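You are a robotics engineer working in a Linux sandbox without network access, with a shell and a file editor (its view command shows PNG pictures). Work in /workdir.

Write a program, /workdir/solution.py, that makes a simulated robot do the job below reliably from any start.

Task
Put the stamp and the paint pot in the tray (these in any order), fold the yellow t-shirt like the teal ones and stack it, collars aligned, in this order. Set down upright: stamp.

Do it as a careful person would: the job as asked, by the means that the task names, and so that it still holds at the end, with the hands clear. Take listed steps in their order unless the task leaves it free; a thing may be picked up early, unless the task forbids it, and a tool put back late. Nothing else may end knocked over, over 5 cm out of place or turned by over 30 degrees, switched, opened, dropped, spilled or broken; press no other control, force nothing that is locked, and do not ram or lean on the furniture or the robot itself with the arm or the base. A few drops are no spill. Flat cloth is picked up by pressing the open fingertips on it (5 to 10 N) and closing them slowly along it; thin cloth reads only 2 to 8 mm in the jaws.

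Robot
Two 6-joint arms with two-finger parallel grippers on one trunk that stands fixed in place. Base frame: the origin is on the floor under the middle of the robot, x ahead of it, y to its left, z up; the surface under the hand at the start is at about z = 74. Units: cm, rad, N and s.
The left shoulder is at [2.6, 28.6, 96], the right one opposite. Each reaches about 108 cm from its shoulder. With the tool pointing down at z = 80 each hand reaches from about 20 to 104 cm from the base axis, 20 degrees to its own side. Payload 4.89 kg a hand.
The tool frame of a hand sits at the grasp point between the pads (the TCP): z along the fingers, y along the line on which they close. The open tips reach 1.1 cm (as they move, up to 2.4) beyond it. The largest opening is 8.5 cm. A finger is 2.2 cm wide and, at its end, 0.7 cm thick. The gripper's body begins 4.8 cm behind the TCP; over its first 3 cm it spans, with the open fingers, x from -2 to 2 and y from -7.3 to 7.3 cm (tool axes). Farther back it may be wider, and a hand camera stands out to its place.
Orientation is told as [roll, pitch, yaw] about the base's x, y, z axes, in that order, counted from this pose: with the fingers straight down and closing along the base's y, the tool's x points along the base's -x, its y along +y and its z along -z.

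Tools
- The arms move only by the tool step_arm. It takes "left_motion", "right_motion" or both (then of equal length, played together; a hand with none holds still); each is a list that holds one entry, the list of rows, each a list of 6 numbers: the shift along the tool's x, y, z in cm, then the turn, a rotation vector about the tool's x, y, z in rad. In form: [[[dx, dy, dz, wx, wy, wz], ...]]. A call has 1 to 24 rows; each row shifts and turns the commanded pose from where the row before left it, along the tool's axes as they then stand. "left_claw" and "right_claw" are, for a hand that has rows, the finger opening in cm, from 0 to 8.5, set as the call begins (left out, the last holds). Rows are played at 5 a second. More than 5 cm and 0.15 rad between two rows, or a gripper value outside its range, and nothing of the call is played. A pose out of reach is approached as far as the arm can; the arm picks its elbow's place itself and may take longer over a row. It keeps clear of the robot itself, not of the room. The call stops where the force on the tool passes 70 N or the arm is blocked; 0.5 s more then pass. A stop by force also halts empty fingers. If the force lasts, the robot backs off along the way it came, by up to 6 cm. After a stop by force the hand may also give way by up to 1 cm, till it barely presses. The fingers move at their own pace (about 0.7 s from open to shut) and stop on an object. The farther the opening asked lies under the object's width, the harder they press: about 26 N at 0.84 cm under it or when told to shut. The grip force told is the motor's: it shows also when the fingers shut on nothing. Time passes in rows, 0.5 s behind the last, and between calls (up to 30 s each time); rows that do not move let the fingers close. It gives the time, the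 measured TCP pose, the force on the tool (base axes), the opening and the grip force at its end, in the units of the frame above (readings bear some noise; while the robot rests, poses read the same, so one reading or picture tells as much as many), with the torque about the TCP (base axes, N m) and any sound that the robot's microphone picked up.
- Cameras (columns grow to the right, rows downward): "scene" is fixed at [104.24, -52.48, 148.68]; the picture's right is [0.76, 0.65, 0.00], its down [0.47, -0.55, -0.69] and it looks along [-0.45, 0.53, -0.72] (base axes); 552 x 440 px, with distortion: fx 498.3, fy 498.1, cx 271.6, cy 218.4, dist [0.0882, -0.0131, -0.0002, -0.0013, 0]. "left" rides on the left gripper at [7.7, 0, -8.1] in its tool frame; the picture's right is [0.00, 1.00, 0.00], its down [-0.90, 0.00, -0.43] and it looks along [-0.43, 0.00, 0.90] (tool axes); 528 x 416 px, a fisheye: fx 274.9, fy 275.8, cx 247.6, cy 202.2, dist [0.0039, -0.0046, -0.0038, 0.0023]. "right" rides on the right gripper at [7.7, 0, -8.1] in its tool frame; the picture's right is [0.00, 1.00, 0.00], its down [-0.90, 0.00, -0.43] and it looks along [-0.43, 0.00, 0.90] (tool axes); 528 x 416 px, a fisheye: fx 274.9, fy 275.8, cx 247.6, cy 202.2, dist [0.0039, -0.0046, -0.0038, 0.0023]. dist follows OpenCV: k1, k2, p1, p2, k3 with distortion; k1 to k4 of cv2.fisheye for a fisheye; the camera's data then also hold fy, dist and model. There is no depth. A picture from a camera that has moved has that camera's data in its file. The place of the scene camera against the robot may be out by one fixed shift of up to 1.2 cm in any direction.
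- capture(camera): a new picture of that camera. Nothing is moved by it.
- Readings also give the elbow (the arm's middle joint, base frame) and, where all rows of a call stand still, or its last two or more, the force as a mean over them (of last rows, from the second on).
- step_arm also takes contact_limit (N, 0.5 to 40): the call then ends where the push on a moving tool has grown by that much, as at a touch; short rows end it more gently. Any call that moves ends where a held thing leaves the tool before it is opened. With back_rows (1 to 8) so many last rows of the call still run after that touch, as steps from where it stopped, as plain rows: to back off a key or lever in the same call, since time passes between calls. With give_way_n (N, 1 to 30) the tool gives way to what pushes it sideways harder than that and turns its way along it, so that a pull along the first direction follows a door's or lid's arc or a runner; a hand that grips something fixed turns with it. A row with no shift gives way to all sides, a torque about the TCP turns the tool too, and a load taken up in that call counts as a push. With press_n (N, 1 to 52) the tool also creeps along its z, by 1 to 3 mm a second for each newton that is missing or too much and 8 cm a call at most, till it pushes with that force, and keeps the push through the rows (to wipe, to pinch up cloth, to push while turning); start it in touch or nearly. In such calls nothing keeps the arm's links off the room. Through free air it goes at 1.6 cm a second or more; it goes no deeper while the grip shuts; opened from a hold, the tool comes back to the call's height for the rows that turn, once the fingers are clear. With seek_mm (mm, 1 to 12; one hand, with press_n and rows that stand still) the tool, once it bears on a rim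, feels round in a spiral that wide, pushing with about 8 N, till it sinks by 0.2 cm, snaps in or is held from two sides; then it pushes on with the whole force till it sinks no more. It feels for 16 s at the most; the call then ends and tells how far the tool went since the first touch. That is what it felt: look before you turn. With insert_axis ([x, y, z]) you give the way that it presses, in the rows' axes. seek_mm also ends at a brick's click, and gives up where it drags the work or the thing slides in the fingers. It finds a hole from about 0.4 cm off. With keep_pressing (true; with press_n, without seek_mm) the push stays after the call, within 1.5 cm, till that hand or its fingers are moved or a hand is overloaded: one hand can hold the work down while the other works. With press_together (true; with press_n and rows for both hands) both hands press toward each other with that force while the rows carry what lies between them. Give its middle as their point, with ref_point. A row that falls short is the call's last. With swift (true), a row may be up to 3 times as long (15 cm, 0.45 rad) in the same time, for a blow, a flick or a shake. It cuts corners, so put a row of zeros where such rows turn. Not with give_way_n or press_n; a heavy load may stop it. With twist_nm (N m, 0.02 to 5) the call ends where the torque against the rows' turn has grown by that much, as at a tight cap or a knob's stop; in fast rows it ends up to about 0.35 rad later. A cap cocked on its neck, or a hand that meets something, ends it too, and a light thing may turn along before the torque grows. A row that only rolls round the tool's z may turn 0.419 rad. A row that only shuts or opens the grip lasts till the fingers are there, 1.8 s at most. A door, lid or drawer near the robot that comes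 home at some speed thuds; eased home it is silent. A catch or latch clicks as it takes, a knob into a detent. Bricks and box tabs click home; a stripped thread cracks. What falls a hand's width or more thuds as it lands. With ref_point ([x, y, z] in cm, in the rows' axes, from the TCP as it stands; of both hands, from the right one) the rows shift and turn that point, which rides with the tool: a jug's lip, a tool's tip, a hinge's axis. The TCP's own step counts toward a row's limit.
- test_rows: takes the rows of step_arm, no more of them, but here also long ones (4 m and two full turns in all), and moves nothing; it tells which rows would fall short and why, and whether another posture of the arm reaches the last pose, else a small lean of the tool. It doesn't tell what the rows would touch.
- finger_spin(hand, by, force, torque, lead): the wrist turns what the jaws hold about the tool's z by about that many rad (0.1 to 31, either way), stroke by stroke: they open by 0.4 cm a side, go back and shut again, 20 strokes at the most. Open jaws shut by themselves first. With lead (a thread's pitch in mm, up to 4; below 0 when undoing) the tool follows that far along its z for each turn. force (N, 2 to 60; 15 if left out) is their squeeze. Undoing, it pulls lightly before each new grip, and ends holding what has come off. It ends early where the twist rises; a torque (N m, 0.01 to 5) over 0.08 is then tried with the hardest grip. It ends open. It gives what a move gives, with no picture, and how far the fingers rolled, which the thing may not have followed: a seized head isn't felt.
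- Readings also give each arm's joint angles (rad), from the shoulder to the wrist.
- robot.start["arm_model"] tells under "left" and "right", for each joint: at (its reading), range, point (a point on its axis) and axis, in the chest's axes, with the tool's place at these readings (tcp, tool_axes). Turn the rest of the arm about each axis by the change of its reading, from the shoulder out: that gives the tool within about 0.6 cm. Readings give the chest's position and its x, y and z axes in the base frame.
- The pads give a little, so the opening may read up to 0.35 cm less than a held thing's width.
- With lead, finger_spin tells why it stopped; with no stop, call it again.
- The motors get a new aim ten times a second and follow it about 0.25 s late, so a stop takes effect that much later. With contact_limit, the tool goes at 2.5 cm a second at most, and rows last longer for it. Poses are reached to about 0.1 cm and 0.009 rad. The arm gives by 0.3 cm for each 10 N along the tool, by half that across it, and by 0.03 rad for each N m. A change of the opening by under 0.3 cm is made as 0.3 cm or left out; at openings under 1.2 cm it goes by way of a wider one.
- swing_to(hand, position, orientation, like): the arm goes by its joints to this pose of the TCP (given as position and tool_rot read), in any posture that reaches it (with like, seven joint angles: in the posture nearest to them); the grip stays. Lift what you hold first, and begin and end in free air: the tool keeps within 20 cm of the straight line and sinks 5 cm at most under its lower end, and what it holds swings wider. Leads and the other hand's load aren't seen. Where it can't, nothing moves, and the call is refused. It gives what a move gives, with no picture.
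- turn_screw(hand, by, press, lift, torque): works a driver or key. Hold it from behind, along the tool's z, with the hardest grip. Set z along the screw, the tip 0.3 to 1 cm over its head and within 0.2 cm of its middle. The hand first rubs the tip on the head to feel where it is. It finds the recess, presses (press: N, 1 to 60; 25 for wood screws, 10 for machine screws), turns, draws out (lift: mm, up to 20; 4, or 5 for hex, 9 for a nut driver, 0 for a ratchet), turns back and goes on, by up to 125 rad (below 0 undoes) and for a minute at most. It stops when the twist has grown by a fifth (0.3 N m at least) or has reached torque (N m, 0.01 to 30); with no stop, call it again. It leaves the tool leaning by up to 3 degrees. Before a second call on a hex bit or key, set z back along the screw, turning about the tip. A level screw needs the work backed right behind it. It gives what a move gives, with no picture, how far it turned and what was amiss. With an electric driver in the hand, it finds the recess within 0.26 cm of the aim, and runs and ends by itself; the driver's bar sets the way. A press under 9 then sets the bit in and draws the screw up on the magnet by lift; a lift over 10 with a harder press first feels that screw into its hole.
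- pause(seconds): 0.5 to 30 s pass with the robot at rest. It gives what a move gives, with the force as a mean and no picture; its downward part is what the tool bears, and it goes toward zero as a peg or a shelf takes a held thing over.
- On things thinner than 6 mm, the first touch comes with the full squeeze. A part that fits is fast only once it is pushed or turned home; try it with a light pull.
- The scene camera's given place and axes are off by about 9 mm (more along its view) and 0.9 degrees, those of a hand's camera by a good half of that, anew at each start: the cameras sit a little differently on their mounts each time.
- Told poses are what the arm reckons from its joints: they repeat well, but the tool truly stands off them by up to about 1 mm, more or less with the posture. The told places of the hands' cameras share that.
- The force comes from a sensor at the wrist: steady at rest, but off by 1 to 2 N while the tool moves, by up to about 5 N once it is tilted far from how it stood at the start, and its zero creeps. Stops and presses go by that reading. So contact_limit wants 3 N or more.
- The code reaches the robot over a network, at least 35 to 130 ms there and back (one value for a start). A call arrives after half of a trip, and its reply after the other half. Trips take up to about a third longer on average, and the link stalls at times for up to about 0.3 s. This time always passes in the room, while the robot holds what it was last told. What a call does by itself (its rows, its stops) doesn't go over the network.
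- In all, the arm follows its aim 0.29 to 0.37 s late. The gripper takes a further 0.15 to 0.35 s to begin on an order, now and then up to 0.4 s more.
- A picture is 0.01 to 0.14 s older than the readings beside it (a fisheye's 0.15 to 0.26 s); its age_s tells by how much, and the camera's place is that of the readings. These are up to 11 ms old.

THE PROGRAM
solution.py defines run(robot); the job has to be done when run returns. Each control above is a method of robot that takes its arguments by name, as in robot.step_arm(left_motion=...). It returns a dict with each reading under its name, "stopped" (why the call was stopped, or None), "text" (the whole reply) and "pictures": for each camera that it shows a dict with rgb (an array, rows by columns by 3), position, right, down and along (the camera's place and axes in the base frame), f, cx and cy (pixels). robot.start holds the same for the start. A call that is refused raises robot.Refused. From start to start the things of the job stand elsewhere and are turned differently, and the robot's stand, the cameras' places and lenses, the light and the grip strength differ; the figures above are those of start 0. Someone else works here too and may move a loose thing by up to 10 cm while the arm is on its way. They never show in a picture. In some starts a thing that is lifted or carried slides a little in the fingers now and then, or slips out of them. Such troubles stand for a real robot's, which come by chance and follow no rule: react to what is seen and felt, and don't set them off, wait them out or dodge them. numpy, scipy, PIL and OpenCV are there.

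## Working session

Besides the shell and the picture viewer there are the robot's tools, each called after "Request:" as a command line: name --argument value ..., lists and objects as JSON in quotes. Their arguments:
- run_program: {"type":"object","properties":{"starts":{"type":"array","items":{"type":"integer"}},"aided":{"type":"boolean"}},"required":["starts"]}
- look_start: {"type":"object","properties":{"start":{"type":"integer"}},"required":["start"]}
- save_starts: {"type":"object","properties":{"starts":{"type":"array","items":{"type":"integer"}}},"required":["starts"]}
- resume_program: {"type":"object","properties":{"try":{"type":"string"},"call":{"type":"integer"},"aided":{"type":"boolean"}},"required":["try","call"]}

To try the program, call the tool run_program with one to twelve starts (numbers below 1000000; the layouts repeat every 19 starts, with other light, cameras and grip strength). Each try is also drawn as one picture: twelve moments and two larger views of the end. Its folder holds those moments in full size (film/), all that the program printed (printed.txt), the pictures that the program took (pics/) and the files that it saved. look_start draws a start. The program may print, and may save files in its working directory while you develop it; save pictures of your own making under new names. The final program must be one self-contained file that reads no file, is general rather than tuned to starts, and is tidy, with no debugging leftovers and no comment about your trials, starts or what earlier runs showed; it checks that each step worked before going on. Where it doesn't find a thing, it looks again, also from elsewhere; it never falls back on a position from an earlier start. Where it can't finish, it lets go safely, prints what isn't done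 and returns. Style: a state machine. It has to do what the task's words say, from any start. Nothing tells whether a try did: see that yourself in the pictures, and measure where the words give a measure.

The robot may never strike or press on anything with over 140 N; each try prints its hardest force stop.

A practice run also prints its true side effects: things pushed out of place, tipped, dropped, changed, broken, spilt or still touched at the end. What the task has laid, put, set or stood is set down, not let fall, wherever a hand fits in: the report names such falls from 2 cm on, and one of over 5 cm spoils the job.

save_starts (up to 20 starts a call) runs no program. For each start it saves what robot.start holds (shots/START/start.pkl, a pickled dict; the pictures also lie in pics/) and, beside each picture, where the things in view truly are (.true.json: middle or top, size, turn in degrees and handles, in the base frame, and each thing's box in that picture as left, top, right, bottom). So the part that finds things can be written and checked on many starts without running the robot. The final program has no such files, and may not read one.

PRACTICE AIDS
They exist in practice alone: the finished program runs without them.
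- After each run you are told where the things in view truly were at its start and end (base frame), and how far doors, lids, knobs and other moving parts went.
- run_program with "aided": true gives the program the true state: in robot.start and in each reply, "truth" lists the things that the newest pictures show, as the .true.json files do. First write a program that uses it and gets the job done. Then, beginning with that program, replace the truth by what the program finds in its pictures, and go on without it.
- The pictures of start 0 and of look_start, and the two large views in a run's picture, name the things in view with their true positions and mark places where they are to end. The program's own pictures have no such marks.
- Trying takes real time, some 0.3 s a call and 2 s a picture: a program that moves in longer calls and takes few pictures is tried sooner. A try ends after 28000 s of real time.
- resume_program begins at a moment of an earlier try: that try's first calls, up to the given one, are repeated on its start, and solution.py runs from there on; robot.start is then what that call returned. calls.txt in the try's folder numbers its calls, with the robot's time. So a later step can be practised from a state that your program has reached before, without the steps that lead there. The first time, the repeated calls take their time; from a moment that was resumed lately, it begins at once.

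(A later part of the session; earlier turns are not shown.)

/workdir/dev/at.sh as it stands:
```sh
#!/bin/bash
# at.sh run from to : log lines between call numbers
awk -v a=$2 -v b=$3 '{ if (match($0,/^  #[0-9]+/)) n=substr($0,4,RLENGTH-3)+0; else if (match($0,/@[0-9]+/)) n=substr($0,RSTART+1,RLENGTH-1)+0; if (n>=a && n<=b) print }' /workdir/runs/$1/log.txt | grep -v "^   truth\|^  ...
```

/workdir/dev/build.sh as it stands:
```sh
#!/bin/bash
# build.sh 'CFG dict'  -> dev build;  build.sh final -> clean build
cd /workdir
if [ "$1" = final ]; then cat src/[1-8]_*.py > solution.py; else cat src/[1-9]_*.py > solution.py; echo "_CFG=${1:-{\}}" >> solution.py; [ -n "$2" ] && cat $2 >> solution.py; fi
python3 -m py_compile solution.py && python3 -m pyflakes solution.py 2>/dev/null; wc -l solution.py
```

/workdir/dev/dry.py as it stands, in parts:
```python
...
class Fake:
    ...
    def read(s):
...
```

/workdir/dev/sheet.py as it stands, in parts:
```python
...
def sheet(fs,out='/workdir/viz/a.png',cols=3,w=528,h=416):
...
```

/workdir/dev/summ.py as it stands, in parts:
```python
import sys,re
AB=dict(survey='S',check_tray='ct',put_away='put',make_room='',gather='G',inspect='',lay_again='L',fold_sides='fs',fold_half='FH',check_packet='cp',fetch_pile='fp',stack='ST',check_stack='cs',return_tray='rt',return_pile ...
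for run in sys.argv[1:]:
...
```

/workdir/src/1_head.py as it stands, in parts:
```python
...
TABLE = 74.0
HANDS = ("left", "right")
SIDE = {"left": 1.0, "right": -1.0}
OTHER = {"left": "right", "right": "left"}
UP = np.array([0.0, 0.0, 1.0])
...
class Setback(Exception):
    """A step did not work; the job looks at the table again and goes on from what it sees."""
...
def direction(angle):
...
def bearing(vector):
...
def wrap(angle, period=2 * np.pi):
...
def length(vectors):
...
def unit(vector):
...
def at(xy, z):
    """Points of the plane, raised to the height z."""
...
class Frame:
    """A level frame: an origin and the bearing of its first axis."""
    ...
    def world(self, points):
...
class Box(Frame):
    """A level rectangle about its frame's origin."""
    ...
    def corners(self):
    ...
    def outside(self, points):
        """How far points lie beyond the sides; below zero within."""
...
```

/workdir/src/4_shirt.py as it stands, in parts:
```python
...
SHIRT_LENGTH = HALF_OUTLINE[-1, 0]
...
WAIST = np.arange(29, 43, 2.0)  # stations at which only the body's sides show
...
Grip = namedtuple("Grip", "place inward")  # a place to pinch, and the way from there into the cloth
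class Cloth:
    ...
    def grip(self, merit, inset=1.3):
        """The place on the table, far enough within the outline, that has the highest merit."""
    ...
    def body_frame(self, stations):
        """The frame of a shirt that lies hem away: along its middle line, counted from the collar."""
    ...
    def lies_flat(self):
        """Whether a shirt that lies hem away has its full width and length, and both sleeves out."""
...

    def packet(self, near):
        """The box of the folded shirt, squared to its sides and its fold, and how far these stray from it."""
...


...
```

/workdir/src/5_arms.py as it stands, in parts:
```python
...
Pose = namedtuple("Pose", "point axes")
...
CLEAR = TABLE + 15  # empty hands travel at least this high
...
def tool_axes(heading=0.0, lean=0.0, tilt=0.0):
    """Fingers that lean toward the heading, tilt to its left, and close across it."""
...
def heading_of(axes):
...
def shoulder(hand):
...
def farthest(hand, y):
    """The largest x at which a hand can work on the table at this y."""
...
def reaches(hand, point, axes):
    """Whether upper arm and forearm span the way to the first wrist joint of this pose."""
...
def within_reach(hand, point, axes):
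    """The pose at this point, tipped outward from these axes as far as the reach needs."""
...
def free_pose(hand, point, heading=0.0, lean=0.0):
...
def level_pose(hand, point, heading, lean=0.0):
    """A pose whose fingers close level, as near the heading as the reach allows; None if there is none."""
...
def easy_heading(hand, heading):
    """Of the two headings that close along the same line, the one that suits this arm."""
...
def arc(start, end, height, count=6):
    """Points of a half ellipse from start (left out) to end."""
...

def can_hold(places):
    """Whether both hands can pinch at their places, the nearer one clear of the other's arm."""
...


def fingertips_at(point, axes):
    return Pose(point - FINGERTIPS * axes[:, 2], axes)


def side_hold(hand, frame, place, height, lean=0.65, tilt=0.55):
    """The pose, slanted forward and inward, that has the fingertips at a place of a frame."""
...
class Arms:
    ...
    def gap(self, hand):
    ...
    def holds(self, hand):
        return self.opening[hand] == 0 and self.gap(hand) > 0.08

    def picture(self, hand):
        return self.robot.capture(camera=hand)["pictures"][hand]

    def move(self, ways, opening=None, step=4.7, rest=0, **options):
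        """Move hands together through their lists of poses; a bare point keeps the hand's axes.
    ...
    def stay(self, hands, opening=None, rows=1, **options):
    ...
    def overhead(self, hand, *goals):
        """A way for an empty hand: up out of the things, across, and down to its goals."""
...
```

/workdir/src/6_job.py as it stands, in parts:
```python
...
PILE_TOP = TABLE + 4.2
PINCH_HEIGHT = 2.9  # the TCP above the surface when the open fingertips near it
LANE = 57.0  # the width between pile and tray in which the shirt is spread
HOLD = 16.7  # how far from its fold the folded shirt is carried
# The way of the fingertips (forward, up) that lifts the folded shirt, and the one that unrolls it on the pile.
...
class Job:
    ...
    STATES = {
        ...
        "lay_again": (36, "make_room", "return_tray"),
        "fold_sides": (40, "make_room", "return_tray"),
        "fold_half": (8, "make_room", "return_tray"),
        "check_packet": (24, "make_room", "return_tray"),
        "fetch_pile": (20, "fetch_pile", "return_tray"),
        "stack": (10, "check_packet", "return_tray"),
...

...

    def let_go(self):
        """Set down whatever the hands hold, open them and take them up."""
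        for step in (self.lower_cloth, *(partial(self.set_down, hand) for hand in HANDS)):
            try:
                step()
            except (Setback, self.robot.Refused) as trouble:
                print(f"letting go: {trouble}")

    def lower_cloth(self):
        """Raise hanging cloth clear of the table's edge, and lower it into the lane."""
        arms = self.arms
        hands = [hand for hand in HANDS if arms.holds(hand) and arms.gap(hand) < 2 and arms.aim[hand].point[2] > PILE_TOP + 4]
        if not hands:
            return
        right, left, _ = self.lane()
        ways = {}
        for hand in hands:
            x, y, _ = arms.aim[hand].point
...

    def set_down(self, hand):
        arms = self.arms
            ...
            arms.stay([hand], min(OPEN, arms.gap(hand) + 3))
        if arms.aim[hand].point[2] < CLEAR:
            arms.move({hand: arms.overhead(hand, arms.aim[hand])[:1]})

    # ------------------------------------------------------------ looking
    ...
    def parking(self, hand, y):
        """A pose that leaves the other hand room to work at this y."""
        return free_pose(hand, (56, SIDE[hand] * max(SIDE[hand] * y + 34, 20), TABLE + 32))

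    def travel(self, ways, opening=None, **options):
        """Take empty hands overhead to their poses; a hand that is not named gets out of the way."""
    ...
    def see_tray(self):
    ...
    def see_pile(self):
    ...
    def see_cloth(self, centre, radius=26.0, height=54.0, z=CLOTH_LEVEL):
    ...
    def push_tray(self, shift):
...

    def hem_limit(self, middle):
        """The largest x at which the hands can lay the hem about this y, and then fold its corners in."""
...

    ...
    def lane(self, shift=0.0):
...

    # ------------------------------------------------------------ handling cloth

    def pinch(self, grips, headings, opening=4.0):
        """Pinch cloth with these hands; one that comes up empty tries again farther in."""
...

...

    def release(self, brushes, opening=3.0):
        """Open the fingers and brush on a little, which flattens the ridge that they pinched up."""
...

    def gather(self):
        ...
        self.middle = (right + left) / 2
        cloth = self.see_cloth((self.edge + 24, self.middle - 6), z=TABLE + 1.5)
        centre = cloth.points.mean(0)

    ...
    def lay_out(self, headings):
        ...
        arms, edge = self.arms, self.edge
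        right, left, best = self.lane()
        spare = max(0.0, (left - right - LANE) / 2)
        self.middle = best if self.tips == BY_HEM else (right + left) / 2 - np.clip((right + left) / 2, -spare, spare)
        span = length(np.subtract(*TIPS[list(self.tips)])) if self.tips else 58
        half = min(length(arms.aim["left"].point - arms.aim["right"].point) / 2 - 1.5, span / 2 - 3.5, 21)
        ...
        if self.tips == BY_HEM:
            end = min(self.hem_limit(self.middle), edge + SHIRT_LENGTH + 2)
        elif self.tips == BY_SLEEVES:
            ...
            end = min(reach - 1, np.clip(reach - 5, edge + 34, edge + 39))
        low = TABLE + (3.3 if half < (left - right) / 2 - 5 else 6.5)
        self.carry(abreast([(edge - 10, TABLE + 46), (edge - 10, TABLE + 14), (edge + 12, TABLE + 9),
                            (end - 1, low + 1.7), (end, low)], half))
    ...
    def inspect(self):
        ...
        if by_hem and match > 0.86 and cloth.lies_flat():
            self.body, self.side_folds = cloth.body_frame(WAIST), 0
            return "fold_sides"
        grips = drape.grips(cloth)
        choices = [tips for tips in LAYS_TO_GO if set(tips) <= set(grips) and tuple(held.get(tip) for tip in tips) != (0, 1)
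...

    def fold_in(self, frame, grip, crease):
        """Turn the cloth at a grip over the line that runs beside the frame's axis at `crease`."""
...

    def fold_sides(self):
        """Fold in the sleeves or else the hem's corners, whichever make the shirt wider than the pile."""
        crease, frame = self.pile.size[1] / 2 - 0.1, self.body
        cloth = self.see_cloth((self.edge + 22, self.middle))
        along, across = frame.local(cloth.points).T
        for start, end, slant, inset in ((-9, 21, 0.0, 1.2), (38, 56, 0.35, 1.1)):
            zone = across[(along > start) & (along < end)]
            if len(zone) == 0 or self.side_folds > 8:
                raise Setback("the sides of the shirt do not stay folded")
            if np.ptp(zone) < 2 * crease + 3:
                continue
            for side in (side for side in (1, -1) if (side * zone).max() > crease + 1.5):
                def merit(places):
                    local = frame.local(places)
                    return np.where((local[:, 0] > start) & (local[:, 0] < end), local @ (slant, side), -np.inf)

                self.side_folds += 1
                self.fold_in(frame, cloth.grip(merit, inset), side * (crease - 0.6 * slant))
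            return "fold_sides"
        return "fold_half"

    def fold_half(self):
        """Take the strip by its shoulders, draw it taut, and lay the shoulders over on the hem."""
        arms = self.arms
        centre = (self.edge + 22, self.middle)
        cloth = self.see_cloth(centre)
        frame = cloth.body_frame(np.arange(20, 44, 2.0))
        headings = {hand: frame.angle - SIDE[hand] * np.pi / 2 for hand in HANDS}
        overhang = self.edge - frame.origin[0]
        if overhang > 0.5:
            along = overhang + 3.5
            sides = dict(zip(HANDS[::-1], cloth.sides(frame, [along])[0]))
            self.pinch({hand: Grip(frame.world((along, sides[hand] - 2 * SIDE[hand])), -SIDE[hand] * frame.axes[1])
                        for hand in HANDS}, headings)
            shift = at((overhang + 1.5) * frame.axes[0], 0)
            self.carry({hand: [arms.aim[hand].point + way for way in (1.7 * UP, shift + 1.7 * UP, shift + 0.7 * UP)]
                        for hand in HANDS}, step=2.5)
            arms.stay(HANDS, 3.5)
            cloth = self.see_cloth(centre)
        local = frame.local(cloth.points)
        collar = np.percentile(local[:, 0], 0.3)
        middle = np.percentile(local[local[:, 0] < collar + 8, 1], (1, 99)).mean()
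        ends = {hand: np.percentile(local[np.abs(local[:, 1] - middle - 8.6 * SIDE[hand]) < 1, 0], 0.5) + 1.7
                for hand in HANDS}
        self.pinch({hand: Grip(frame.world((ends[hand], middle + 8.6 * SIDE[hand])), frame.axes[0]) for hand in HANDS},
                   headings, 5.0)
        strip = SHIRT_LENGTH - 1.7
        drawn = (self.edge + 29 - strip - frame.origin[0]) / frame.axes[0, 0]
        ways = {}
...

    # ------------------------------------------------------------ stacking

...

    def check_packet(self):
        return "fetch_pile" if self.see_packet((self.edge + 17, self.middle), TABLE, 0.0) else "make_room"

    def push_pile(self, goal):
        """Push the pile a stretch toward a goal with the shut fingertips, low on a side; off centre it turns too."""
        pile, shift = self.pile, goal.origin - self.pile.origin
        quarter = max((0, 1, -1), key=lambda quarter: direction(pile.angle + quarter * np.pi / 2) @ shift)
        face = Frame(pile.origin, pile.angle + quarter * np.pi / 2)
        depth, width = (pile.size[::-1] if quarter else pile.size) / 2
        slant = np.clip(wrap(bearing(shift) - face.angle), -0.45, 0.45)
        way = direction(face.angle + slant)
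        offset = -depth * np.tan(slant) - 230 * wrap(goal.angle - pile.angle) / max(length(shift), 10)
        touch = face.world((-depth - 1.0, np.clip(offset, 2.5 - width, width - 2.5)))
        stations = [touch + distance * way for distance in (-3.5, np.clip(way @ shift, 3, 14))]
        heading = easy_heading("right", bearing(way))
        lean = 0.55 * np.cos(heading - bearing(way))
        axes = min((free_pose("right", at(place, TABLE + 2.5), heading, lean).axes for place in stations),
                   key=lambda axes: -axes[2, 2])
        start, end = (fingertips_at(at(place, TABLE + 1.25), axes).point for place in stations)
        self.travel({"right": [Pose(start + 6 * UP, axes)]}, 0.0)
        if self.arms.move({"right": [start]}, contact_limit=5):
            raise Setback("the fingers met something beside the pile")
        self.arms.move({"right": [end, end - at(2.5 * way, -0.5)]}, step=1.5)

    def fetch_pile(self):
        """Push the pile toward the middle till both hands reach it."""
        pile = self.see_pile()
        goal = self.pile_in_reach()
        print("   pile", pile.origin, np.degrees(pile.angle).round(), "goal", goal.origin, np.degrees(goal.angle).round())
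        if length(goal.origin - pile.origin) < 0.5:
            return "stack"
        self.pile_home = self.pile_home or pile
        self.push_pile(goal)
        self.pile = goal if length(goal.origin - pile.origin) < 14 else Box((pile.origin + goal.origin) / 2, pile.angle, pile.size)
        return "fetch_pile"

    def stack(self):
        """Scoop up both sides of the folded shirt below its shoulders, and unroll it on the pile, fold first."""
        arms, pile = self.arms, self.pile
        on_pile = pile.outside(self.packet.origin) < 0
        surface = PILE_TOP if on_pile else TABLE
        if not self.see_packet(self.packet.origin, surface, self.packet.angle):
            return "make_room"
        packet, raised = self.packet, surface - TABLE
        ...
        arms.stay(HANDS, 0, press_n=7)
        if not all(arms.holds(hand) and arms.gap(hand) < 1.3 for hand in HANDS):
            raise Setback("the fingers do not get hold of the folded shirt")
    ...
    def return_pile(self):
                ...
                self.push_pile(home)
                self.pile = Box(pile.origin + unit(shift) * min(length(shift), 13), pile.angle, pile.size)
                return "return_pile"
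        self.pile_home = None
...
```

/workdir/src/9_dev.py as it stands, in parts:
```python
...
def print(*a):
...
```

```bash
cd /workdir && cp -r src /tmp/src_032 && python3 - <<'E'
p='src/5_arms.py'; s=open(p).read()
old=s[s.index('def can_hold'):s.index('def fingertips_at')]
new='''def crossing(places):
    """The hand whose place is nearer the robot, its distance from the other's arm, and that arm's bearing."""
    near, far = sorted(HANDS, key=lambda hand: places[hand][0])
    arm = Frame(places[far], bearing(places[far] - shoulder(far)[:2]))
    return near, SIDE[near] * arm.local(places[near])[1], arm.angle


def can_hold(places):
    """Whether both hands can pinch at their places, the nearer one clear of the other's arm."""
    return (crossing(places)[1] > 7 and length(places["left"] - places["right"]) > 20
            and all(place[0] < farthest(hand, place[1]) + 0.5 for hand, place in places.items()))


'''
s=s.replace(old,new)
s=s.replace('''        return self.opening[hand] == 0 and self.gap(hand) > 0.08
''','''        return self.opening[hand] == 0 and self.gap(hand) > 0.08

    def pinches(self, hand):
        return self.holds(hand) and self.gap(hand) < 1.4
''')
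open(p,'w').write(s)

p='src/6_job.py'; s=open(p).read()
def rep(a,b):
    global s
    assert s.count(a)==1,(s.count(a),a); s=s.replace(a,b)
def repdef(start,end,new):
    global s
    i=s.index(start); j=s.index(end,i); s=s[:i]+new+s[j:]
rep('LANE = 57.0  # the width between pile and tray in which the shirt is spread\n','ROOM = 30.0  # to spread the shirt, pile and tray should be this far from its middle line\n')
rep('''        "fold_sides": (40,''','''        "advance": (8, "make_room", "return_tray"),
        "fold_sides": (40,''')
repdef('    def let_go(self):','    def lower_cloth','''    def let_go(self):
        """Set down whatever the hands hold, open them and take them up and apart."""
        highest_first = sorted(HANDS, key=lambda hand: -self.arms.aim[hand].point[2])
        for step in (self.lower_cloth, *(partial(self.set_down, hand) for hand in highest_first)):
            try:
                step()
            except (Setback, self.robot.Refused) as trouble:
                print(f"letting go: {trouble}")

''')
repdef('        hands = [hand for hand in HANDS if arms.holds(hand) and arms.gap(hand) < 2','    def set_down','''        hands = [hand for hand in HANDS if arms.pinches(hand) and arms.aim[hand].point[2] > PILE_TOP + 4]
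        if not hands:
            return
        ways = {}
        for hand in hands:
            x, y, _ = arms.aim[hand].point
            end = self.middle + 12 * SIDE[hand] * (len(hands) - 1)
            points = (min(x, self.edge + 12), y, TABLE + 58), (self.edge + 13, end, TABLE + 56), (self.edge + 26, end, CLEAR)
            ways[hand] = [free_pose(hand, point) for point in points]
        for hand in set(HANDS) - set(hands):
            arms.move({hand: arms.overhead(hand, self.parking(hand, arms.aim[OTHER[hand]].point[1]))}, 5.0)
        arms.move(ways)

''')
rep('''        if arms.aim[hand].point[2] < CLEAR:
            arms.move({hand: arms.overhead(hand, arms.aim[hand])[:1]})
''','''        arms.move({hand: arms.overhead(hand, self.parking(hand, arms.aim[OTHER[hand]].point[1]))})
''')
rep('''        """A pose that leaves the other hand room to work at this y."""
        return free_pose(hand, (56, SIDE[hand] * max(SIDE[hand] * y + 34, 20), TABLE + 32))
''','''        """A pose that leaves the other hand room to work at this y and in the middle."""
        aside = np.clip(34 + max(SIDE[hand] * y, SIDE[hand] * self.middle), 20, 66)
        return free_pose(hand, (56, SIDE[hand] * aside, TABLE + 32))
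''')
# room
repdef('    def hem_limit','    # ------------------------------------------------------------ handling cloth','''    def push_pile(self, goal):
        """Push the pile a stretch toward a goal with the shut fingertips, low on a side; off centre it turns too."""
        pile, shift = self.pile, goal.origin - self.pile.origin
        quarter = max((0, 1, -1), key=lambda quarter: direction(pile.angle + quarter * np.pi / 2) @ shift)
        face = Frame(pile.origin, pile.angle + quarter * np.pi / 2)
        depth, width = (pile.size[::-1] if quarter else pile.size) / 2
        slant = np.clip(wrap(bearing(shift) - face.angle), -0.45, 0.45)
        way = direction(face.angle + slant)
        offset = -depth * np.tan(slant) - 230 * wrap(goal.angle - pile.angle) / max(length(shift), 10)
        touch = face.world((-depth - 1.2, np.clip(offset, 2.5 - width, width - 2.5)))
        stroke = np.clip(way @ shift, 3, 14)
        stations = [at(touch + distance * way, TABLE + 1.25) for distance in (-2.5, stroke + 0.5)]
        hand = max(HANDS, key=lambda hand: min(farthest(hand, y) - x for x, y, _ in stations))
        heading = easy_heading(hand, bearing(way))
        axes = tool_axes(heading, 0.55 * np.cos(heading - bearing(way)))
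        for station in stations:
            axes = within_reach(hand, station - at(1.5 * way, -8), axes).axes
        start, end = (fingertips_at(station, axes).point for station in stations)
        self.travel({hand: [Pose(start + 6 * UP, axes)]}, 0.0)
        self.arms.move({hand: [start]}, contact_limit=6)
        if self.arms.aim[hand].point[2] > start[2] + 0.7:
            raise Setback("the fingers met something beside the pile")
        self.pile = Box(pile.origin + stroke * way, pile.angle, pile.size)
        self.arms.move({hand: [end, end - at(2.5 * way, -0.5)]}, step=1.5)

    def pile_in_reach(self):
        """The pile as it stands if both hands can lay the shirt on it, else as it is to be pushed for that."""
        pile = self.pile
        for way in range(50):
            x, y = pile.origin + way * direction(2.0)
            goal = Box((max(x, min(pile.origin[0], self.edge + 15)), y),
                       max(pile.angle, min(0.0, pile.angle + 0.015 * way)), pile.size)
            if reaches("left", *side_hold("left", goal, (4.0 + 1.5 * (way > 0), 8.6), 6.0)):
                return goal
        raise Setback("the pile cannot be brought within reach")

    def make_room(self):
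        """Push pile and tray apart, as far as the table allows, till there is a lane for the shirt in the middle."""
        low, high = np.sort(self.table.corners()[:, 1])[1:3]
        pile, tray = self.pile.corners()[:, 1], self.tray.corners()[:, 1]
        shift = min(pile.max() + ROOM, pile.min() - low - 2)
        if shift > 5 and pile.max() + ROOM > 12 and self.packet is None:
            pile = self.see_pile()
            self.pile_home = self.pile_home or pile
            self.push_pile(Box(pile.origin - shift * np.array([0.25, 1.0]), pile.angle, pile.size))
            self.see_pile()
            return "make_room"
        least = max(pile.max() + ROOM, self.pile_in_reach().corners()[:, 1].max() + 17)
        shift = min(max(least, 0.0) + ROOM + 2 - tray.min(), high - 3 - tray.max())
        if shift > 3:
            tray = self.see_tray()
            self.tray_home = tray.origin if self.tray_home is None else self.tray_home
            way = max([*tray.axes, *-tray.axes], key=lambda axis: axis[1])
            self.push_tray(way / way[1] * shift)
            self.see_tray()
            return "make_room"
        self.middle = min(max(least, min(0.0, tray.min() - ROOM - 1)), (least + tray.min() - ROOM) / 2 + max(0.0, tray.min() - ROOM - least))
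        return "gather"

''')
rep('''        self.middle = min(max(least, min(0.0, tray.min() - ROOM - 1)), (least + tray.min() - ROOM) / 2 + max(0.0, tray.min() - ROOM - least))
''','''        most = tray.min() - ROOM
        self.middle = np.clip(0.0, least, most) if least < most else (least + most) / 2
''')
repdef('    def pinch(self','    def release','''    def pinch_pose(self, hand, grip, heading, lean, opening):
        """The pose over a grip, turned or shifted inward if a finger would come down on the tray or the pile's rim."""
        changes = product(np.arange(0, 3.3, 0.8), (0, 0.5, -0.5, 1.0, -1.0, 1.5, -1.5))
        for shift, swing in sorted(changes, key=lambda change: change[0] + abs(change[1])):
            place = grip.place + shift * grip.inward
            on_pile = self.pile.outside(place) < 0
            point = at(place, (PILE_TOP if on_pile else TABLE) + PINCH_HEIGHT)
            pose = level_pose(hand, point, easy_heading(hand, heading + swing) if swing else heading, lean)
            if pose is None:
                continue
            fingers = Box(place, heading_of(pose.axes), (2.2, opening + 1.8)).corners()
            from_pile = self.pile.outside(fingers)
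            if self.tray.outside(fingers).min() > 0.7 and (from_pile.max() < 0 if on_pile else from_pile.min() > 1.3):
                return pose
        raise Setback(f"the {hand} hand cannot get at the cloth at {grip.place.round()}")

    def pinch(self, grips, headings, opening=4.0):
        """Pinch cloth with these hands; one that comes up empty tries again farther in."""
        arms, leans = self.arms, dict.fromkeys(HANDS, 0.0)
        near, clearance, arm = crossing({hand: grips[hand].place if hand in grips else arms.aim[hand].point[:2] for hand in HANDS})
        if clearance < 17 and (len(grips) == 2 or arms.holds(OTHER[near])):
            headings, leans[near] = {**headings, near: arm - 1.15 * SIDE[near]}, 0.4
        for attempt in range(3):
            poses = {hand: self.pinch_pose(hand, Grip(place + 0.8 * attempt * inward, inward), headings[hand], leans[hand],
                                           opening + attempt / 2) for hand, (place, inward) in grips.items()}
            if attempt:
                arms.stay(grips, opening + attempt / 2)
                arms.move({hand: [arms.aim[hand].point + 3 * UP, Pose(pose.point + 3 * UP, pose.axes), pose]
                           for hand, pose in poses.items()})
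            else:
                self.travel({hand: [pose] for hand, pose in poses.items()}, opening)
            arms.stay(grips, rows=3, press_n=7)
            arms.stay(grips, 0, press_n=7)
            grips = {hand: grip for hand, grip in grips.items() if not arms.pinches(hand)}
            if not grips:
                return
        raise Setback("the fingers do not get hold of the cloth")

    def carry(self, ways, **options):
        """Move hands of which some hold cloth, and see that they still do."""
        holding = [hand for hand in HANDS if self.arms.pinches(hand)]
        self.arms.move(ways, **options)
        if not all(map(self.arms.pinches, holding)):
            raise Setback("the cloth slipped out")

''')
rep('''        right, left, _ = self.lane()
        self.middle = (right + left) / 2
        cloth = self.see_cloth((self.edge + 24''','''        cloth = self.see_cloth((self.edge + 24''')
repdef('        right, left, best = self.lane()','        span = length','')
rep('''            end = min(self.hem_limit(self.middle), edge + SHIRT_LENGTH + 2)''','''            end = min(reach - 1, edge + SHIRT_LENGTH + 2)''')
rep('''        low = TABLE + (3.3 if half < (left - right) / 2 - 5 else 6.5)
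''','''        beside = [(end, self.middle + side * half) for side in (1, -1)]
        low = TABLE + (3.3 if min(self.pile.outside(beside).min(), self.tray.outside(beside).min()) > 3.5 else 6.5)
''')
rep('''            self.body, self.side_folds = cloth.body_frame(WAIST), 0
            return "fold_sides"
''','''            self.body, self.side_folds = cloth.body_frame(WAIST), 0
            return "advance" if self.body.origin[0] < self.edge - 0.5 else "fold_sides"
''')
repdef('    def fold_in(','    def fold_sides','''    def advance(self):
        """Slide the flat shirt on under the open fingertips till its collar is on the table too."""
        arms, frame = self.arms, self.body
        way = min(self.edge + 1 - frame.origin[0], 15)
        along = min(farthest(hand, self.middle + 14 * SIDE[hand]) for hand in HANDS) - 1.5 - frame.origin[0]
        ends = {hand: at(frame.world((along, 14 * SIDE[hand])), TABLE + PINCH_HEIGHT) for hand in HANDS}
        ends = {hand: level_pose(hand, point, frame.angle) for hand, point in ends.items()}
        if None in ends.values():
            raise Setback("the hem is out of reach")
        shift = at(way * frame.axes[0], 0)
        self.travel({hand: [Pose(point - shift, axes)] for hand, (point, axes) in ends.items()}, 4.0)
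        arms.stay(HANDS, rows=3, press_n=5)
        arms.move({hand: [arms.aim[hand].point + shift] for hand in HANDS}, step=1, press_n=5)
        cloth = self.see_cloth((self.edge + 25, self.middle))
        if not cloth.lies_flat():
            raise Setback("the shirt did not stay flat")
        self.body = cloth.body_frame(WAIST)
        return "fold_sides"

    def fold_in(self, frame, grip, crease):
        """Turn the cloth at a grip over the line that runs beside the frame's axis at `crease`."""
        if grip is None:
            raise Setback("the cloth that is to be folded in is off the table")
        along, across = frame.local(grip.place)
        goal = frame.world((along, np.sign(crease) * min(2 * abs(crease) - abs(across), abs(crease) - 1.5)))
        hand = "left" if crease > 0 else "right"
        self.pinch({hand: grip}, {hand: frame.angle})
        start = self.arms.aim[hand]
        way = arc(start.point + 0.5 * UP, at(goal, TABLE + 3.5), min(0.7 * abs(across - crease) + 1.5, 9.0))
        heading = heading_of(start.axes)
        self.carry({hand: [free_pose(hand, point, heading) for point in way]}, step=3)
        self.release({hand: -np.sign(crease) * frame.axes[1]})

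''')
repdef('    def fold_sides','    def fold_half','''    def fold_sides(self):
        """Fold in the sleeves or else the body's sides, whichever make the shirt wider than the pile."""
        crease, frame = self.pile.size[1] / 2 - 0.1, self.body
        cloth = self.see_cloth((self.edge + 25, self.middle))
        along, across = frame.local(cloth.points).T
        for start, end, slant, inset in ((-9, 21, 0.0, 1.2), (30, 56, 0.35, 1.1)):
            zone = across[(along > start) & (along < end)]
            if len(zone) == 0 or self.side_folds > 8:
                raise Setback("the sides of the shirt do not stay folded")
            if np.ptp(zone) < 2 * crease + 2.4:
                continue
            for hand in (hand for hand in HANDS if (SIDE[hand] * zone).max() > crease + 1.2):
                last = min(end, farthest(hand, self.middle + 5 * SIDE[hand]) - frame.origin[0])

                def merit(places):
                    local = frame.local(places)
                    return np.where((local[:, 0] > start) & (local[:, 0] < last), local @ (slant, SIDE[hand]), -np.inf)

                self.side_folds += 1
                self.fold_in(frame, cloth.grip(merit, inset), SIDE[hand] * (crease - 0.6 * slant))
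            return "fold_sides"
        return "fold_half"

''')
repdef('    def fold_half','    # ------------------------------------------------------------ stacking','''    def fold_half(self):
        """Take the strip by its shoulders, draw it taut, and lay the shoulders over on the hem."""
        arms = self.arms
        cloth = self.see_cloth((self.edge + 25, self.middle))
        frame = cloth.body_frame(np.arange(8, 44, 2.0))
        headings = {hand: frame.angle - SIDE[hand] * np.pi / 2 for hand in HANDS}
        local = frame.local(cloth.points)
        middle = np.percentile(local[local[:, 0] < 8, 1], (1, 99)).mean()
        grips = {}
        for hand in HANDS:
            across = middle + SHOULDER * SIDE[hand]
            rim = np.percentile(local[np.abs(local[:, 1] - across) < 1, 0], 0.5)
            grips[hand] = Grip(frame.world((max(rim + 0.8, self.edge + 2.2 - frame.origin[0]), across)), frame.axes[0])
        self.pinch(grips, headings, 3.4)
        hem = SHIRT_LENGTH + (self.edge + 27 - frame.world((SHIRT_LENGTH, 0))[0]) / frame.axes[0, 0]
        ways = {}
        for hand in HANDS:
            inset = frame.local(arms.aim[hand].point[:2])[0]
            start = at(frame.world((hem - SHIRT_LENGTH + inset + 1.7, SHOULDER * SIDE[hand])), TABLE + 4.5)
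            end = at(frame.world((hem - inset + 1.0, SHOULDER * SIDE[hand])), TABLE + 4.3)
            ways[hand] = [arms.aim[hand].point + at(-2 * frame.axes[0], 2), start]
            ways[hand] += [free_pose(hand, point, headings[hand]) for point in arc(start, end, 15, 8)]
        self.carry(ways, step=3.5)
        self.release({hand: 3 * frame.axes[0] for hand in HANDS})
        return "check_packet"

''')
rep('HOLD = 16.7','SHOULDER = 8.0  # how far from the middle line the folded strip is taken\nHOLD = 16.7')
i=s.index('    def push_pile',s.index('def check_packet')); j=s.index('    def fetch_pile'); s=s[:i]+s[j:]
rep('''        self.pile = goal if length(goal.origin - pile.origin) < 14 else Box((pile.origin + goal.origin) / 2, pile.angle, pile.size)
''','')
rep('''                self.pile = Box(pile.origin + unit(shift) * min(length(shift), 13), pile.angle, pile.size)
''','')
rep('all(arms.holds(hand) and arms.gap(hand) < 1.3 for hand in HANDS)','all(map(arms.pinches, HANDS))')
rep('"fetch_pile": (20,','"fetch_pile": (12,')
open(p,'w').write(s)
E
sed -i "s/fold_sides='fs'/advance='adv',fold_sides='fs'/" dev/summ.py; dev/build.sh "{'state':'inspect','stop':['gather','stack']}"; dev/at.sh 032_start33 79 82 | cut -c1-100
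```

```text
1610 solution.py
 #79 l [101.7 17.6 81.6] g2.53 r [101.7 -17.7 81.7] g2.53 
 == inspect @79 t=177 real 1296 
 #80 l [56. 30.9 106.] g2.53 r [75.4 -3. 121.9] g8.51 
 drape [[47.3 17.2]
 [47.3 -13.8]] match 0.96 span 32.8
 flat 34.9 35.1 [20.5 20.7] 2.0
 == fold_sides @81 t=181 real 1307 
 #82 l [56. 30.9 106.] g2.53 r [75.4 -3. 121.9] g8.51 
 pinch {'left': array([69.8, 19.5])}
```

```bash
cd /workdir && python3 - <<'E'
p='src/6_job.py'; s=open(p).read()
s=s.replace('''        middle = np.percentile(local[local[:, 0] < 8, 1], (1, 99)).mean()
''','''        collar = np.percentile(local[:, 0], 0.3)
        middle = np.percentile(local[local[:, 0] < collar + 8, 1], (1, 99)).mean()
''').replace("frame.world((hem - inset + 1.0, SHOULDER","frame.world((hem - inset + collar + 1.0, SHOULDER")
open(p,'w').write(s)
E
dev/build.sh "{'stop':['gather','stack','make_room','fetch_pile']}"
cat > dev/last.sh <<'E'
#!/bin/bash
cd /workdir; R=$(ls runs | tail -1); dev/at.sh $R 0 9999 $1 | grep -v "^ #.*g8.5\|^ pinch" | { [ -z "$1" ] && grep -v "^ #" || cat; }
python3 dev/sheet.py cols=${2:-6} w=290 h=250 $(ls runs/$R/c*_*.png | tail -12)
E
```

```text
1611 solution.py
```

Request:
resume_program --try "032_start33" --call 79 --aided true

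```text
start 33: the program crashed; ended at 177 s after 0 calls; force stops 0; side effects: none; picture: runs/034_start33/film.png
truly, at the start (base frame, cm): stamp middle [90.9, 16.0, 77.1], turned 140.0 degrees; tray top [86.0, 37.0, 74.4], turned -90.0 degrees; paint pot middle [77.1, 13.4, 76.7], turned -137.0 degrees; yellow t-shirt middle [93.1, -10.1, 77.0], its own corners (two of the hem, then the upper outer ends) [[86.1, -6.2, 74.2], [91.3, -12.6, 74.5], [89.9, -18.1, 74.1], [89.9, -0.1, 74.1]], the middle of its top edge [102.1, -14.9, 74.9], 17% lying open; tray middle [86.0, 37.0, 75.1], turned -90.0 degrees
truly, at the end (base frame, cm): stamp middle [90.7, 36.9, 77.5], turned 137.0 degrees; tray top [86.0, 37.0, 74.4], turned -90.0 degrees; paint pot middle [81.7, 37.1, 77.1], turned -137.0 degrees; yellow t-shirt middle [81.8, -1.3, 73.9], its own corners (two of the hem, then the upper outer ends) [[102.6, 16.9, 76.4], [102.9, -17.6, 75.7], [69.5, -19.2, 76.2], [66.6, 18.3, 75.5]], the middle of its top edge [66.2, -2.6, 66.5], 81% lying open; tray middle [86.0, 37.0, 75.1], turned -90.0 degrees; folded teal t-shirt middle [91.6, -42.9, 77.1], turned -92.0 degrees; folded teal t-shirt middle [92.5, -43.9, 75.0], turned -94.0 degrees
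Traceback (most recent call last):
  File "solution.py", line 1605, in run
    d=_pk.load(open(f,'rb')); best.append((length(np.ravel(d['pos'])-np.ravel([robot.start[h+'_position'] for h in HANDS]))+abs(d['t']-robot.start['t'])*.3,-_os.path.getmtime(f),f))
EOFError: Ran out of input
```

```bash
cd /workdir && dev/last.sh F | head -30
```

```text
awk: fatal: cannot open file `/workdir/runs/034_start33/log.txt' for reading: No such file or directory
ls: cannot access 'runs/034_start33/c*_*.png': No such file or directory
Traceback (most recent call last):
  File "/workdir/dev/sheet.py", line 15, in <module>
    sheet(a,**kw)
    ~~~~~^^^^^^^^
  File "/workdir/dev/sheet.py", line 10, in sheet
    cv2.imwrite(out,np.vstack([np.hstack(ims[i:i+cols]) for i in range(0,len(ims),cols)]))
                    ~~~~~~~~~^^^^^^^^^^^^^^^^^^^^^^^^^^^^^^^^^^^^^^^^^^^^^^^^^^^^^^^^^^^^
ValueError: need at least one array to concatenate
```

View /workdir/viz/a.png

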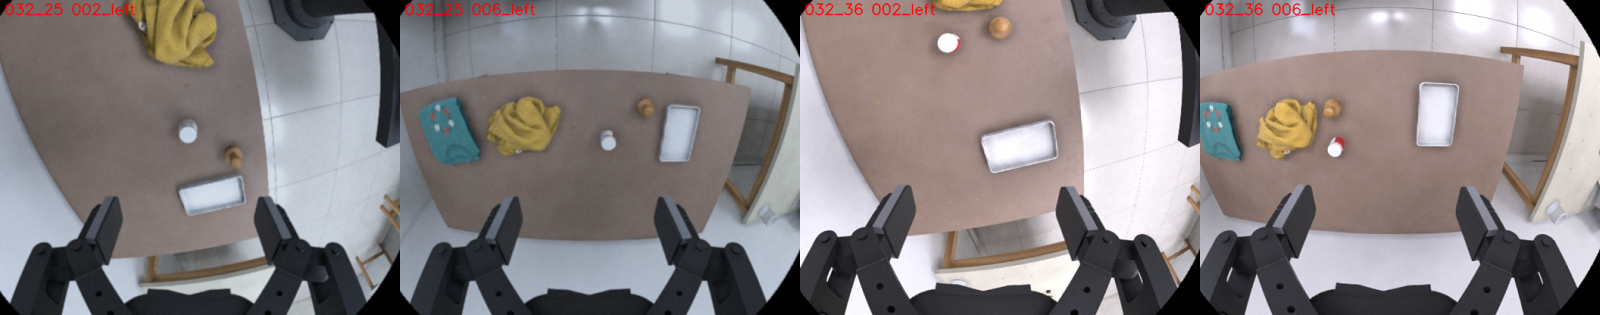

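```bash
cd /workdir && find runs -name 'st*.pkl' -size 0 -delete
```

```text
(no output)
```

Request:
resume_program --try "032_start33" --call 79 --aided true

```text
start 33: the program ran to its end; ended at 353 s after 86 calls; force stops 0; side effects: none; picture: runs/035_start33/film.png
truly, at the start (base frame, cm): stamp middle [90.9, 16.0, 77.1], turned 140.0 degrees; tray top [86.0, 37.0, 74.4], turned -90.0 degrees; paint pot middle [77.1, 13.4, 76.7], turned -137.0 degrees; yellow t-shirt middle [93.1, -10.1, 77.0], its own corners (two of the hem, then the upper outer ends) [[86.1, -6.2, 74.2], [91.3, -12.6, 74.5], [89.9, -18.1, 74.1], [89.9, -0.1, 74.1]], the middle of its top edge [102.1, -14.9, 74.9], 17% lying open; tray middle [86.0, 37.0, 75.1], turned -90.0 degrees
truly, at the end (base frame, cm): stamp middle [90.7, 36.9, 77.5], turned 137.0 degrees; tray top [86.0, 37.0, 74.4], turned -90.0 degrees; paint pot middle [81.7, 37.1, 77.1], turned -137.0 degrees; yellow t-shirt middle [89.1, 0.6, 74.9], its own corners (two of the hem, then the upper outer ends) [[102.2, 16.4, 74.2], [108.9, -5.4, 77.1], [77.3, 0.7, 75.6], [77.9, -4.2, 74.6]], the middle of its top edge [67.7, -1.5, 74.4], 51% lying open; tray middle [86.0, 37.0, 75.1], turned -90.0 degrees
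Not done: the yellow t-shirt is not folded and stacked neatly
```

```bash
cd /workdir && dev/last.sh F | head -14; dev/last.sh | tail -14
```

```text
resume /workdir/runs/032_start33/st079_inspect.pkl 0.05
 == inspect @79 t=177 real 0 
 drape [[47.3 -13.8]
 [47.3 17.2]] match 0.96 span 32.8
 flat 34.9 35.1 [20.6 20.6] 2.0
 == advance @81 t=182 real 7 
 #82 l [91.1 13. 77.] F[-1.1 -1. -0.1] g4.0 r [92. -14.9 76.9] F[-1. 0.7 -0.2] g4.0 
 #83 l [91.3 13. 76.7] F[-2. -0.8 3.6] g4.03 r [92.2 -14.8 76.6] F[-3.2 -0.2 1.9] g4.0 press_n 
 #84 l [102.4 13.5 77.1] F[-0.7 -0.4 0.2] g4.0 r [103.4 -14.3 76.8] F[-2.4 0.1 -1.] g4.0 press_n 
 #85 r [96.6 -14.9 89.1] F[-1.8 -0.2 -1.2] g4.0 
 flat 34.7 35.1 [20.1 20.3] 4.0
 == fold_sides @87 t=195 real 38 
 #91 l [72. 19.7 76.6] F[-1.1 0.2 4.9] g4.03 press_n 
 #92 l [72. 19.6 76.8] F[0.5 -1.3 7.4] g0.35 press_n 
 == advance @81 t=182 real 7 
 flat 34.7 35.1 [20.1 20.3] 4.0
 == fold_sides @87 t=195 real 38 
 == fold_sides @101 t=223 real 131 
 == fold_sides @119 t=262 real 263 
 == fold_sides @127 t=277 real 306 
 == fold_sides @135 t=292 real 352 
 == fold_sides @143 t=308 real 408 
 == fold_sides @151 t=327 real 484 
 == fold_sides @159 t=343 real 551 
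fold_sides: the sides of the shirt do not stay folded
 == make_room @163 t=351 real 557 
Not done: the yellow t-shirt is not folded and stacked neatly
 == end t=353 real 559
```

View /workdir/viz/a.png

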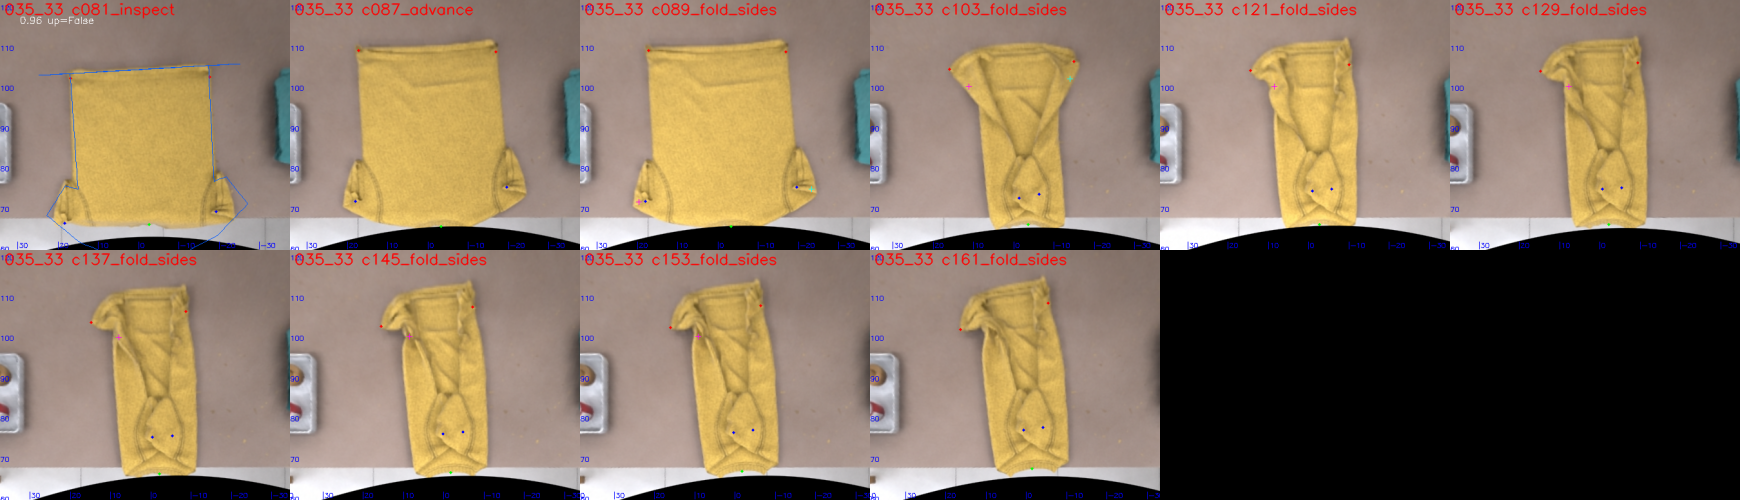

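```bash
cd /workdir && cat > dev/ed.py <<'E'
class Ed:
    def __init__(s,p): s.p='/workdir/src/'+p; s.s=open(s.p).read()
    def rep(s,a,b):
        assert s.s.count(a)==1,(s.s.count(a),a); s.s=s.s.replace(a,b); s.save()
    def span(s,a,b,new):
        i=s.s.index(a); j=s.s.index(b,i); s.s=s.s[:i]+new+s.s[j:]; s.save()
    def save(s): open(s.p,'w').write(s.s)
E
python3 - <<'E'
import sys; sys.path.insert(0,'/workdir/dev'); from ed import Ed
e=Ed('6_job.py')
e.rep('''        "advance": (8, "make_room", "return_tray"),
        "fold_sides": (40,''','''        "fold_sides": (60,''')
e.rep('''            return "advance" if self.body.origin[0] < self.edge - 0.5 else "fold_sides"''','''            return "fold_sides"''')
e.rep("self.body, self.side_folds = cloth.body_frame(WAIST), 0","self.body, self.side_folds = None, 0")
e.rep('''            end = min(reach - 1, edge + SHIRT_LENGTH + 2)''','''            end = min(reach - 3, edge + SHIRT_LENGTH + 2)''')
e.span('    def advance(','    def fold_in(','''    def slide(self, cloth, way):
        """Slide the shirt along its middle line under the open fingertips, pressing as far ahead as they reach."""
        arms, frame = self.arms, self.body
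        reach = min(farthest(hand, self.middle + 9 * SIDE[hand]) for hand in HANDS) - 1.5 - frame.origin[0]
        along = min(reach - max(way, 0), SHIRT_LENGTH - 9) if way > 0 else 24
        sides = dict(zip(HANDS[::-1], cloth.sides(frame, [along])[0]))
        poses = {hand: level_pose(hand, at(frame.world((along + max(way, 0), SIDE[hand] * max(8, abs(sides[hand]) - 4))),
                                           TABLE + PINCH_HEIGHT), frame.angle) for hand in HANDS}
        if None in poses.values():
            raise Setback("the shirt is out of reach")
        self.travel({hand: [Pose(point - at(max(way, 0) * frame.axes[0], 0), axes)] for hand, (point, axes) in poses.items()}, 3.0)
        arms.stay(HANDS, rows=5, press_n=7)
        arms.move({hand: [arms.aim[hand].point + at(way * frame.axes[0], -0.1)] for hand in HANDS}, step=1)
        self.body = None

''')
e.span('    def fold_sides','    def fold_half','''    def fold_sides(self):
        """Narrow the shirt to the pile's width: the hem's corners first, then, all on the table, the sleeves."""
        cloth = self.see_cloth((self.edge + 25, self.middle))
        frame = self.body = self.body or cloth.body_frame(np.arange(25, 44, 2.0))
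        crease = self.pile.size[1] / 2 - 0.1
        self.side_folds += 1
        if self.side_folds > 9:
            raise Setback("the sides of the shirt do not stay folded")
        corners = cloth.flaps(frame, 38, 60, crease, 0.35)
        sleeves = cloth.flaps(frame, -9, 21, crease, 0.0)
        too_far = max((grip.place[0] - farthest(hand, grip.place[1]) for hand, grip in corners.items()), default=0)
        overhang = self.edge - frame.origin[0]
        if too_far > 0:
            self.slide(cloth, -too_far - 3)
        elif overhang > 0.5 and not corners:
            self.slide(cloth, min(overhang + 1.5, 14))
        elif corners or sleeves:
            for hand, grip in (corners or sleeves).items():
                self.fold_in(hand, grip, crease - 0.2 * bool(corners))
        else:
            return "fold_half"
        return "fold_sides"

''')
e.span('    def fold_in(','    def fold_sides','''    def fold_in(self, hand, grip, crease):
        """Turn the cloth at a grip over the line that runs at `crease` beside the shirt's middle line."""
        frame = self.body
        along, across = frame.local(grip.place) * (1, SIDE[hand])
        goal = frame.world((along, SIDE[hand] * min(2 * crease - across, crease - 1.5)))
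        goal[0] = min(goal[0], farthest(hand, goal[1]) + 1)
        self.pinch({hand: grip}, {hand: frame.angle})
        start = self.arms.aim[hand]
        way = arc(start.point + 0.5 * UP, at(goal, TABLE + 3.5), min(0.7 * abs(across - crease) + 1.5, 9.0))
        self.carry({hand: [free_pose(hand, point, heading_of(start.axes)) for point in way]}, step=3)
        self.release({hand: -SIDE[hand] * frame.axes[1]})

''')
e=Ed('4_shirt.py')
e.rep('''    def packet(self, near):''','''    def flaps(self, frame, start, end, crease, slant):
        """By hand, grips on what sticks out beyond the creases in a stretch of the shirt that is too wide."""
        along, across = frame.local(self.points).T
        across = across[(along > start) & (along < end)]
        if len(across) == 0:
            raise Setback("the shirt does not lie as expected")

        def merit(side, places):
            local = frame.local(places)
            return np.where((local[:, 0] > start) & (local[:, 0] < end), local @ (slant, side), -np.inf)

        wide = [hand for hand in HANDS if (SIDE[hand] * across).max() > crease + 1.2 and np.ptp(across) > 2 * crease + 2.4]
        return {hand: grip for hand in wide if (grip := self.grip(partial(merit, SIDE[hand]), 1.15))}

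    def packet(self, near):''')
E
dev/build.sh "{'stop':['gather','stack','make_room','fetch_pile']}"
```

```text
1618 solution.py
```

Request:
resume_program --try "032_start33" --call 79 --aided true

```text
start 33: the program ran to its end; ended at 294 s after 55 calls; force stops 0; side effects: none; picture: runs/036_start33/film.png
truly, at the start (base frame, cm): stamp middle [90.9, 16.0, 77.1], turned 140.0 degrees; tray top [86.0, 37.0, 74.4], turned -90.0 degrees; paint pot middle [77.1, 13.4, 76.7], turned -137.0 degrees; yellow t-shirt middle [93.1, -10.1, 77.0], its own corners (two of the hem, then the upper outer ends) [[86.1, -6.2, 74.2], [91.3, -12.6, 74.5], [89.9, -18.1, 74.1], [89.9, -0.1, 74.1]], the middle of its top edge [102.1, -14.9, 74.9], 17% lying open; tray middle [86.0, 37.0, 75.1], turned -90.0 degrees
truly, at the end (base frame, cm): stamp middle [90.7, 36.9, 77.5], turned 137.0 degrees; tray top [86.0, 37.0, 74.4], turned -90.0 degrees; paint pot middle [81.7, 37.1, 77.1], turned -137.0 degrees; yellow t-shirt middle [84.9, 0.6, 75.3], its own corners (two of the hem, then the upper outer ends) [[91.2, 2.0, 74.6], [93.9, 1.2, 74.7], [84.0, 0.3, 75.9], [87.1, -1.9, 75.8]], the middle of its top edge [96.3, -3.1, 74.9], 28% lying open; tray middle [86.0, 37.0, 75.1], turned -90.0 degrees
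Not done: the yellow t-shirt is not folded and stacked neatly
```

```bash
cd /workdir && dev/last.sh | tail -12; grep -B1 "^  #.*g3.0.* r .*g3.0 $" runs/$(ls runs | tail -1)/log.txt | cut -c1-150 | head -8
```

```text
 [47.3 17.2]] match 0.96 span 32.8
 flat 34.7 35.1 [20.6 20.7] 2.0
 == fold_sides @81 t=181 real 6 
 == fold_sides @95 t=210 real 96 
 == fold_sides @100 t=221 real 136 
 == fold_sides @115 t=252 real 256 
 == fold_half @117 t=256 real 260 
 == check_packet @130 t=286 real 429 
 packet [85.7 0.9] [22.4 22.6] 2 fill 0.95 stray 1.2 excess [-1.8 1.5] print [-3.9 -0.7]
 == fetch_pile @132 t=290 real 433 
Not done: the yellow t-shirt is not folded and stacked neatly
 == end t=294 real 435
```

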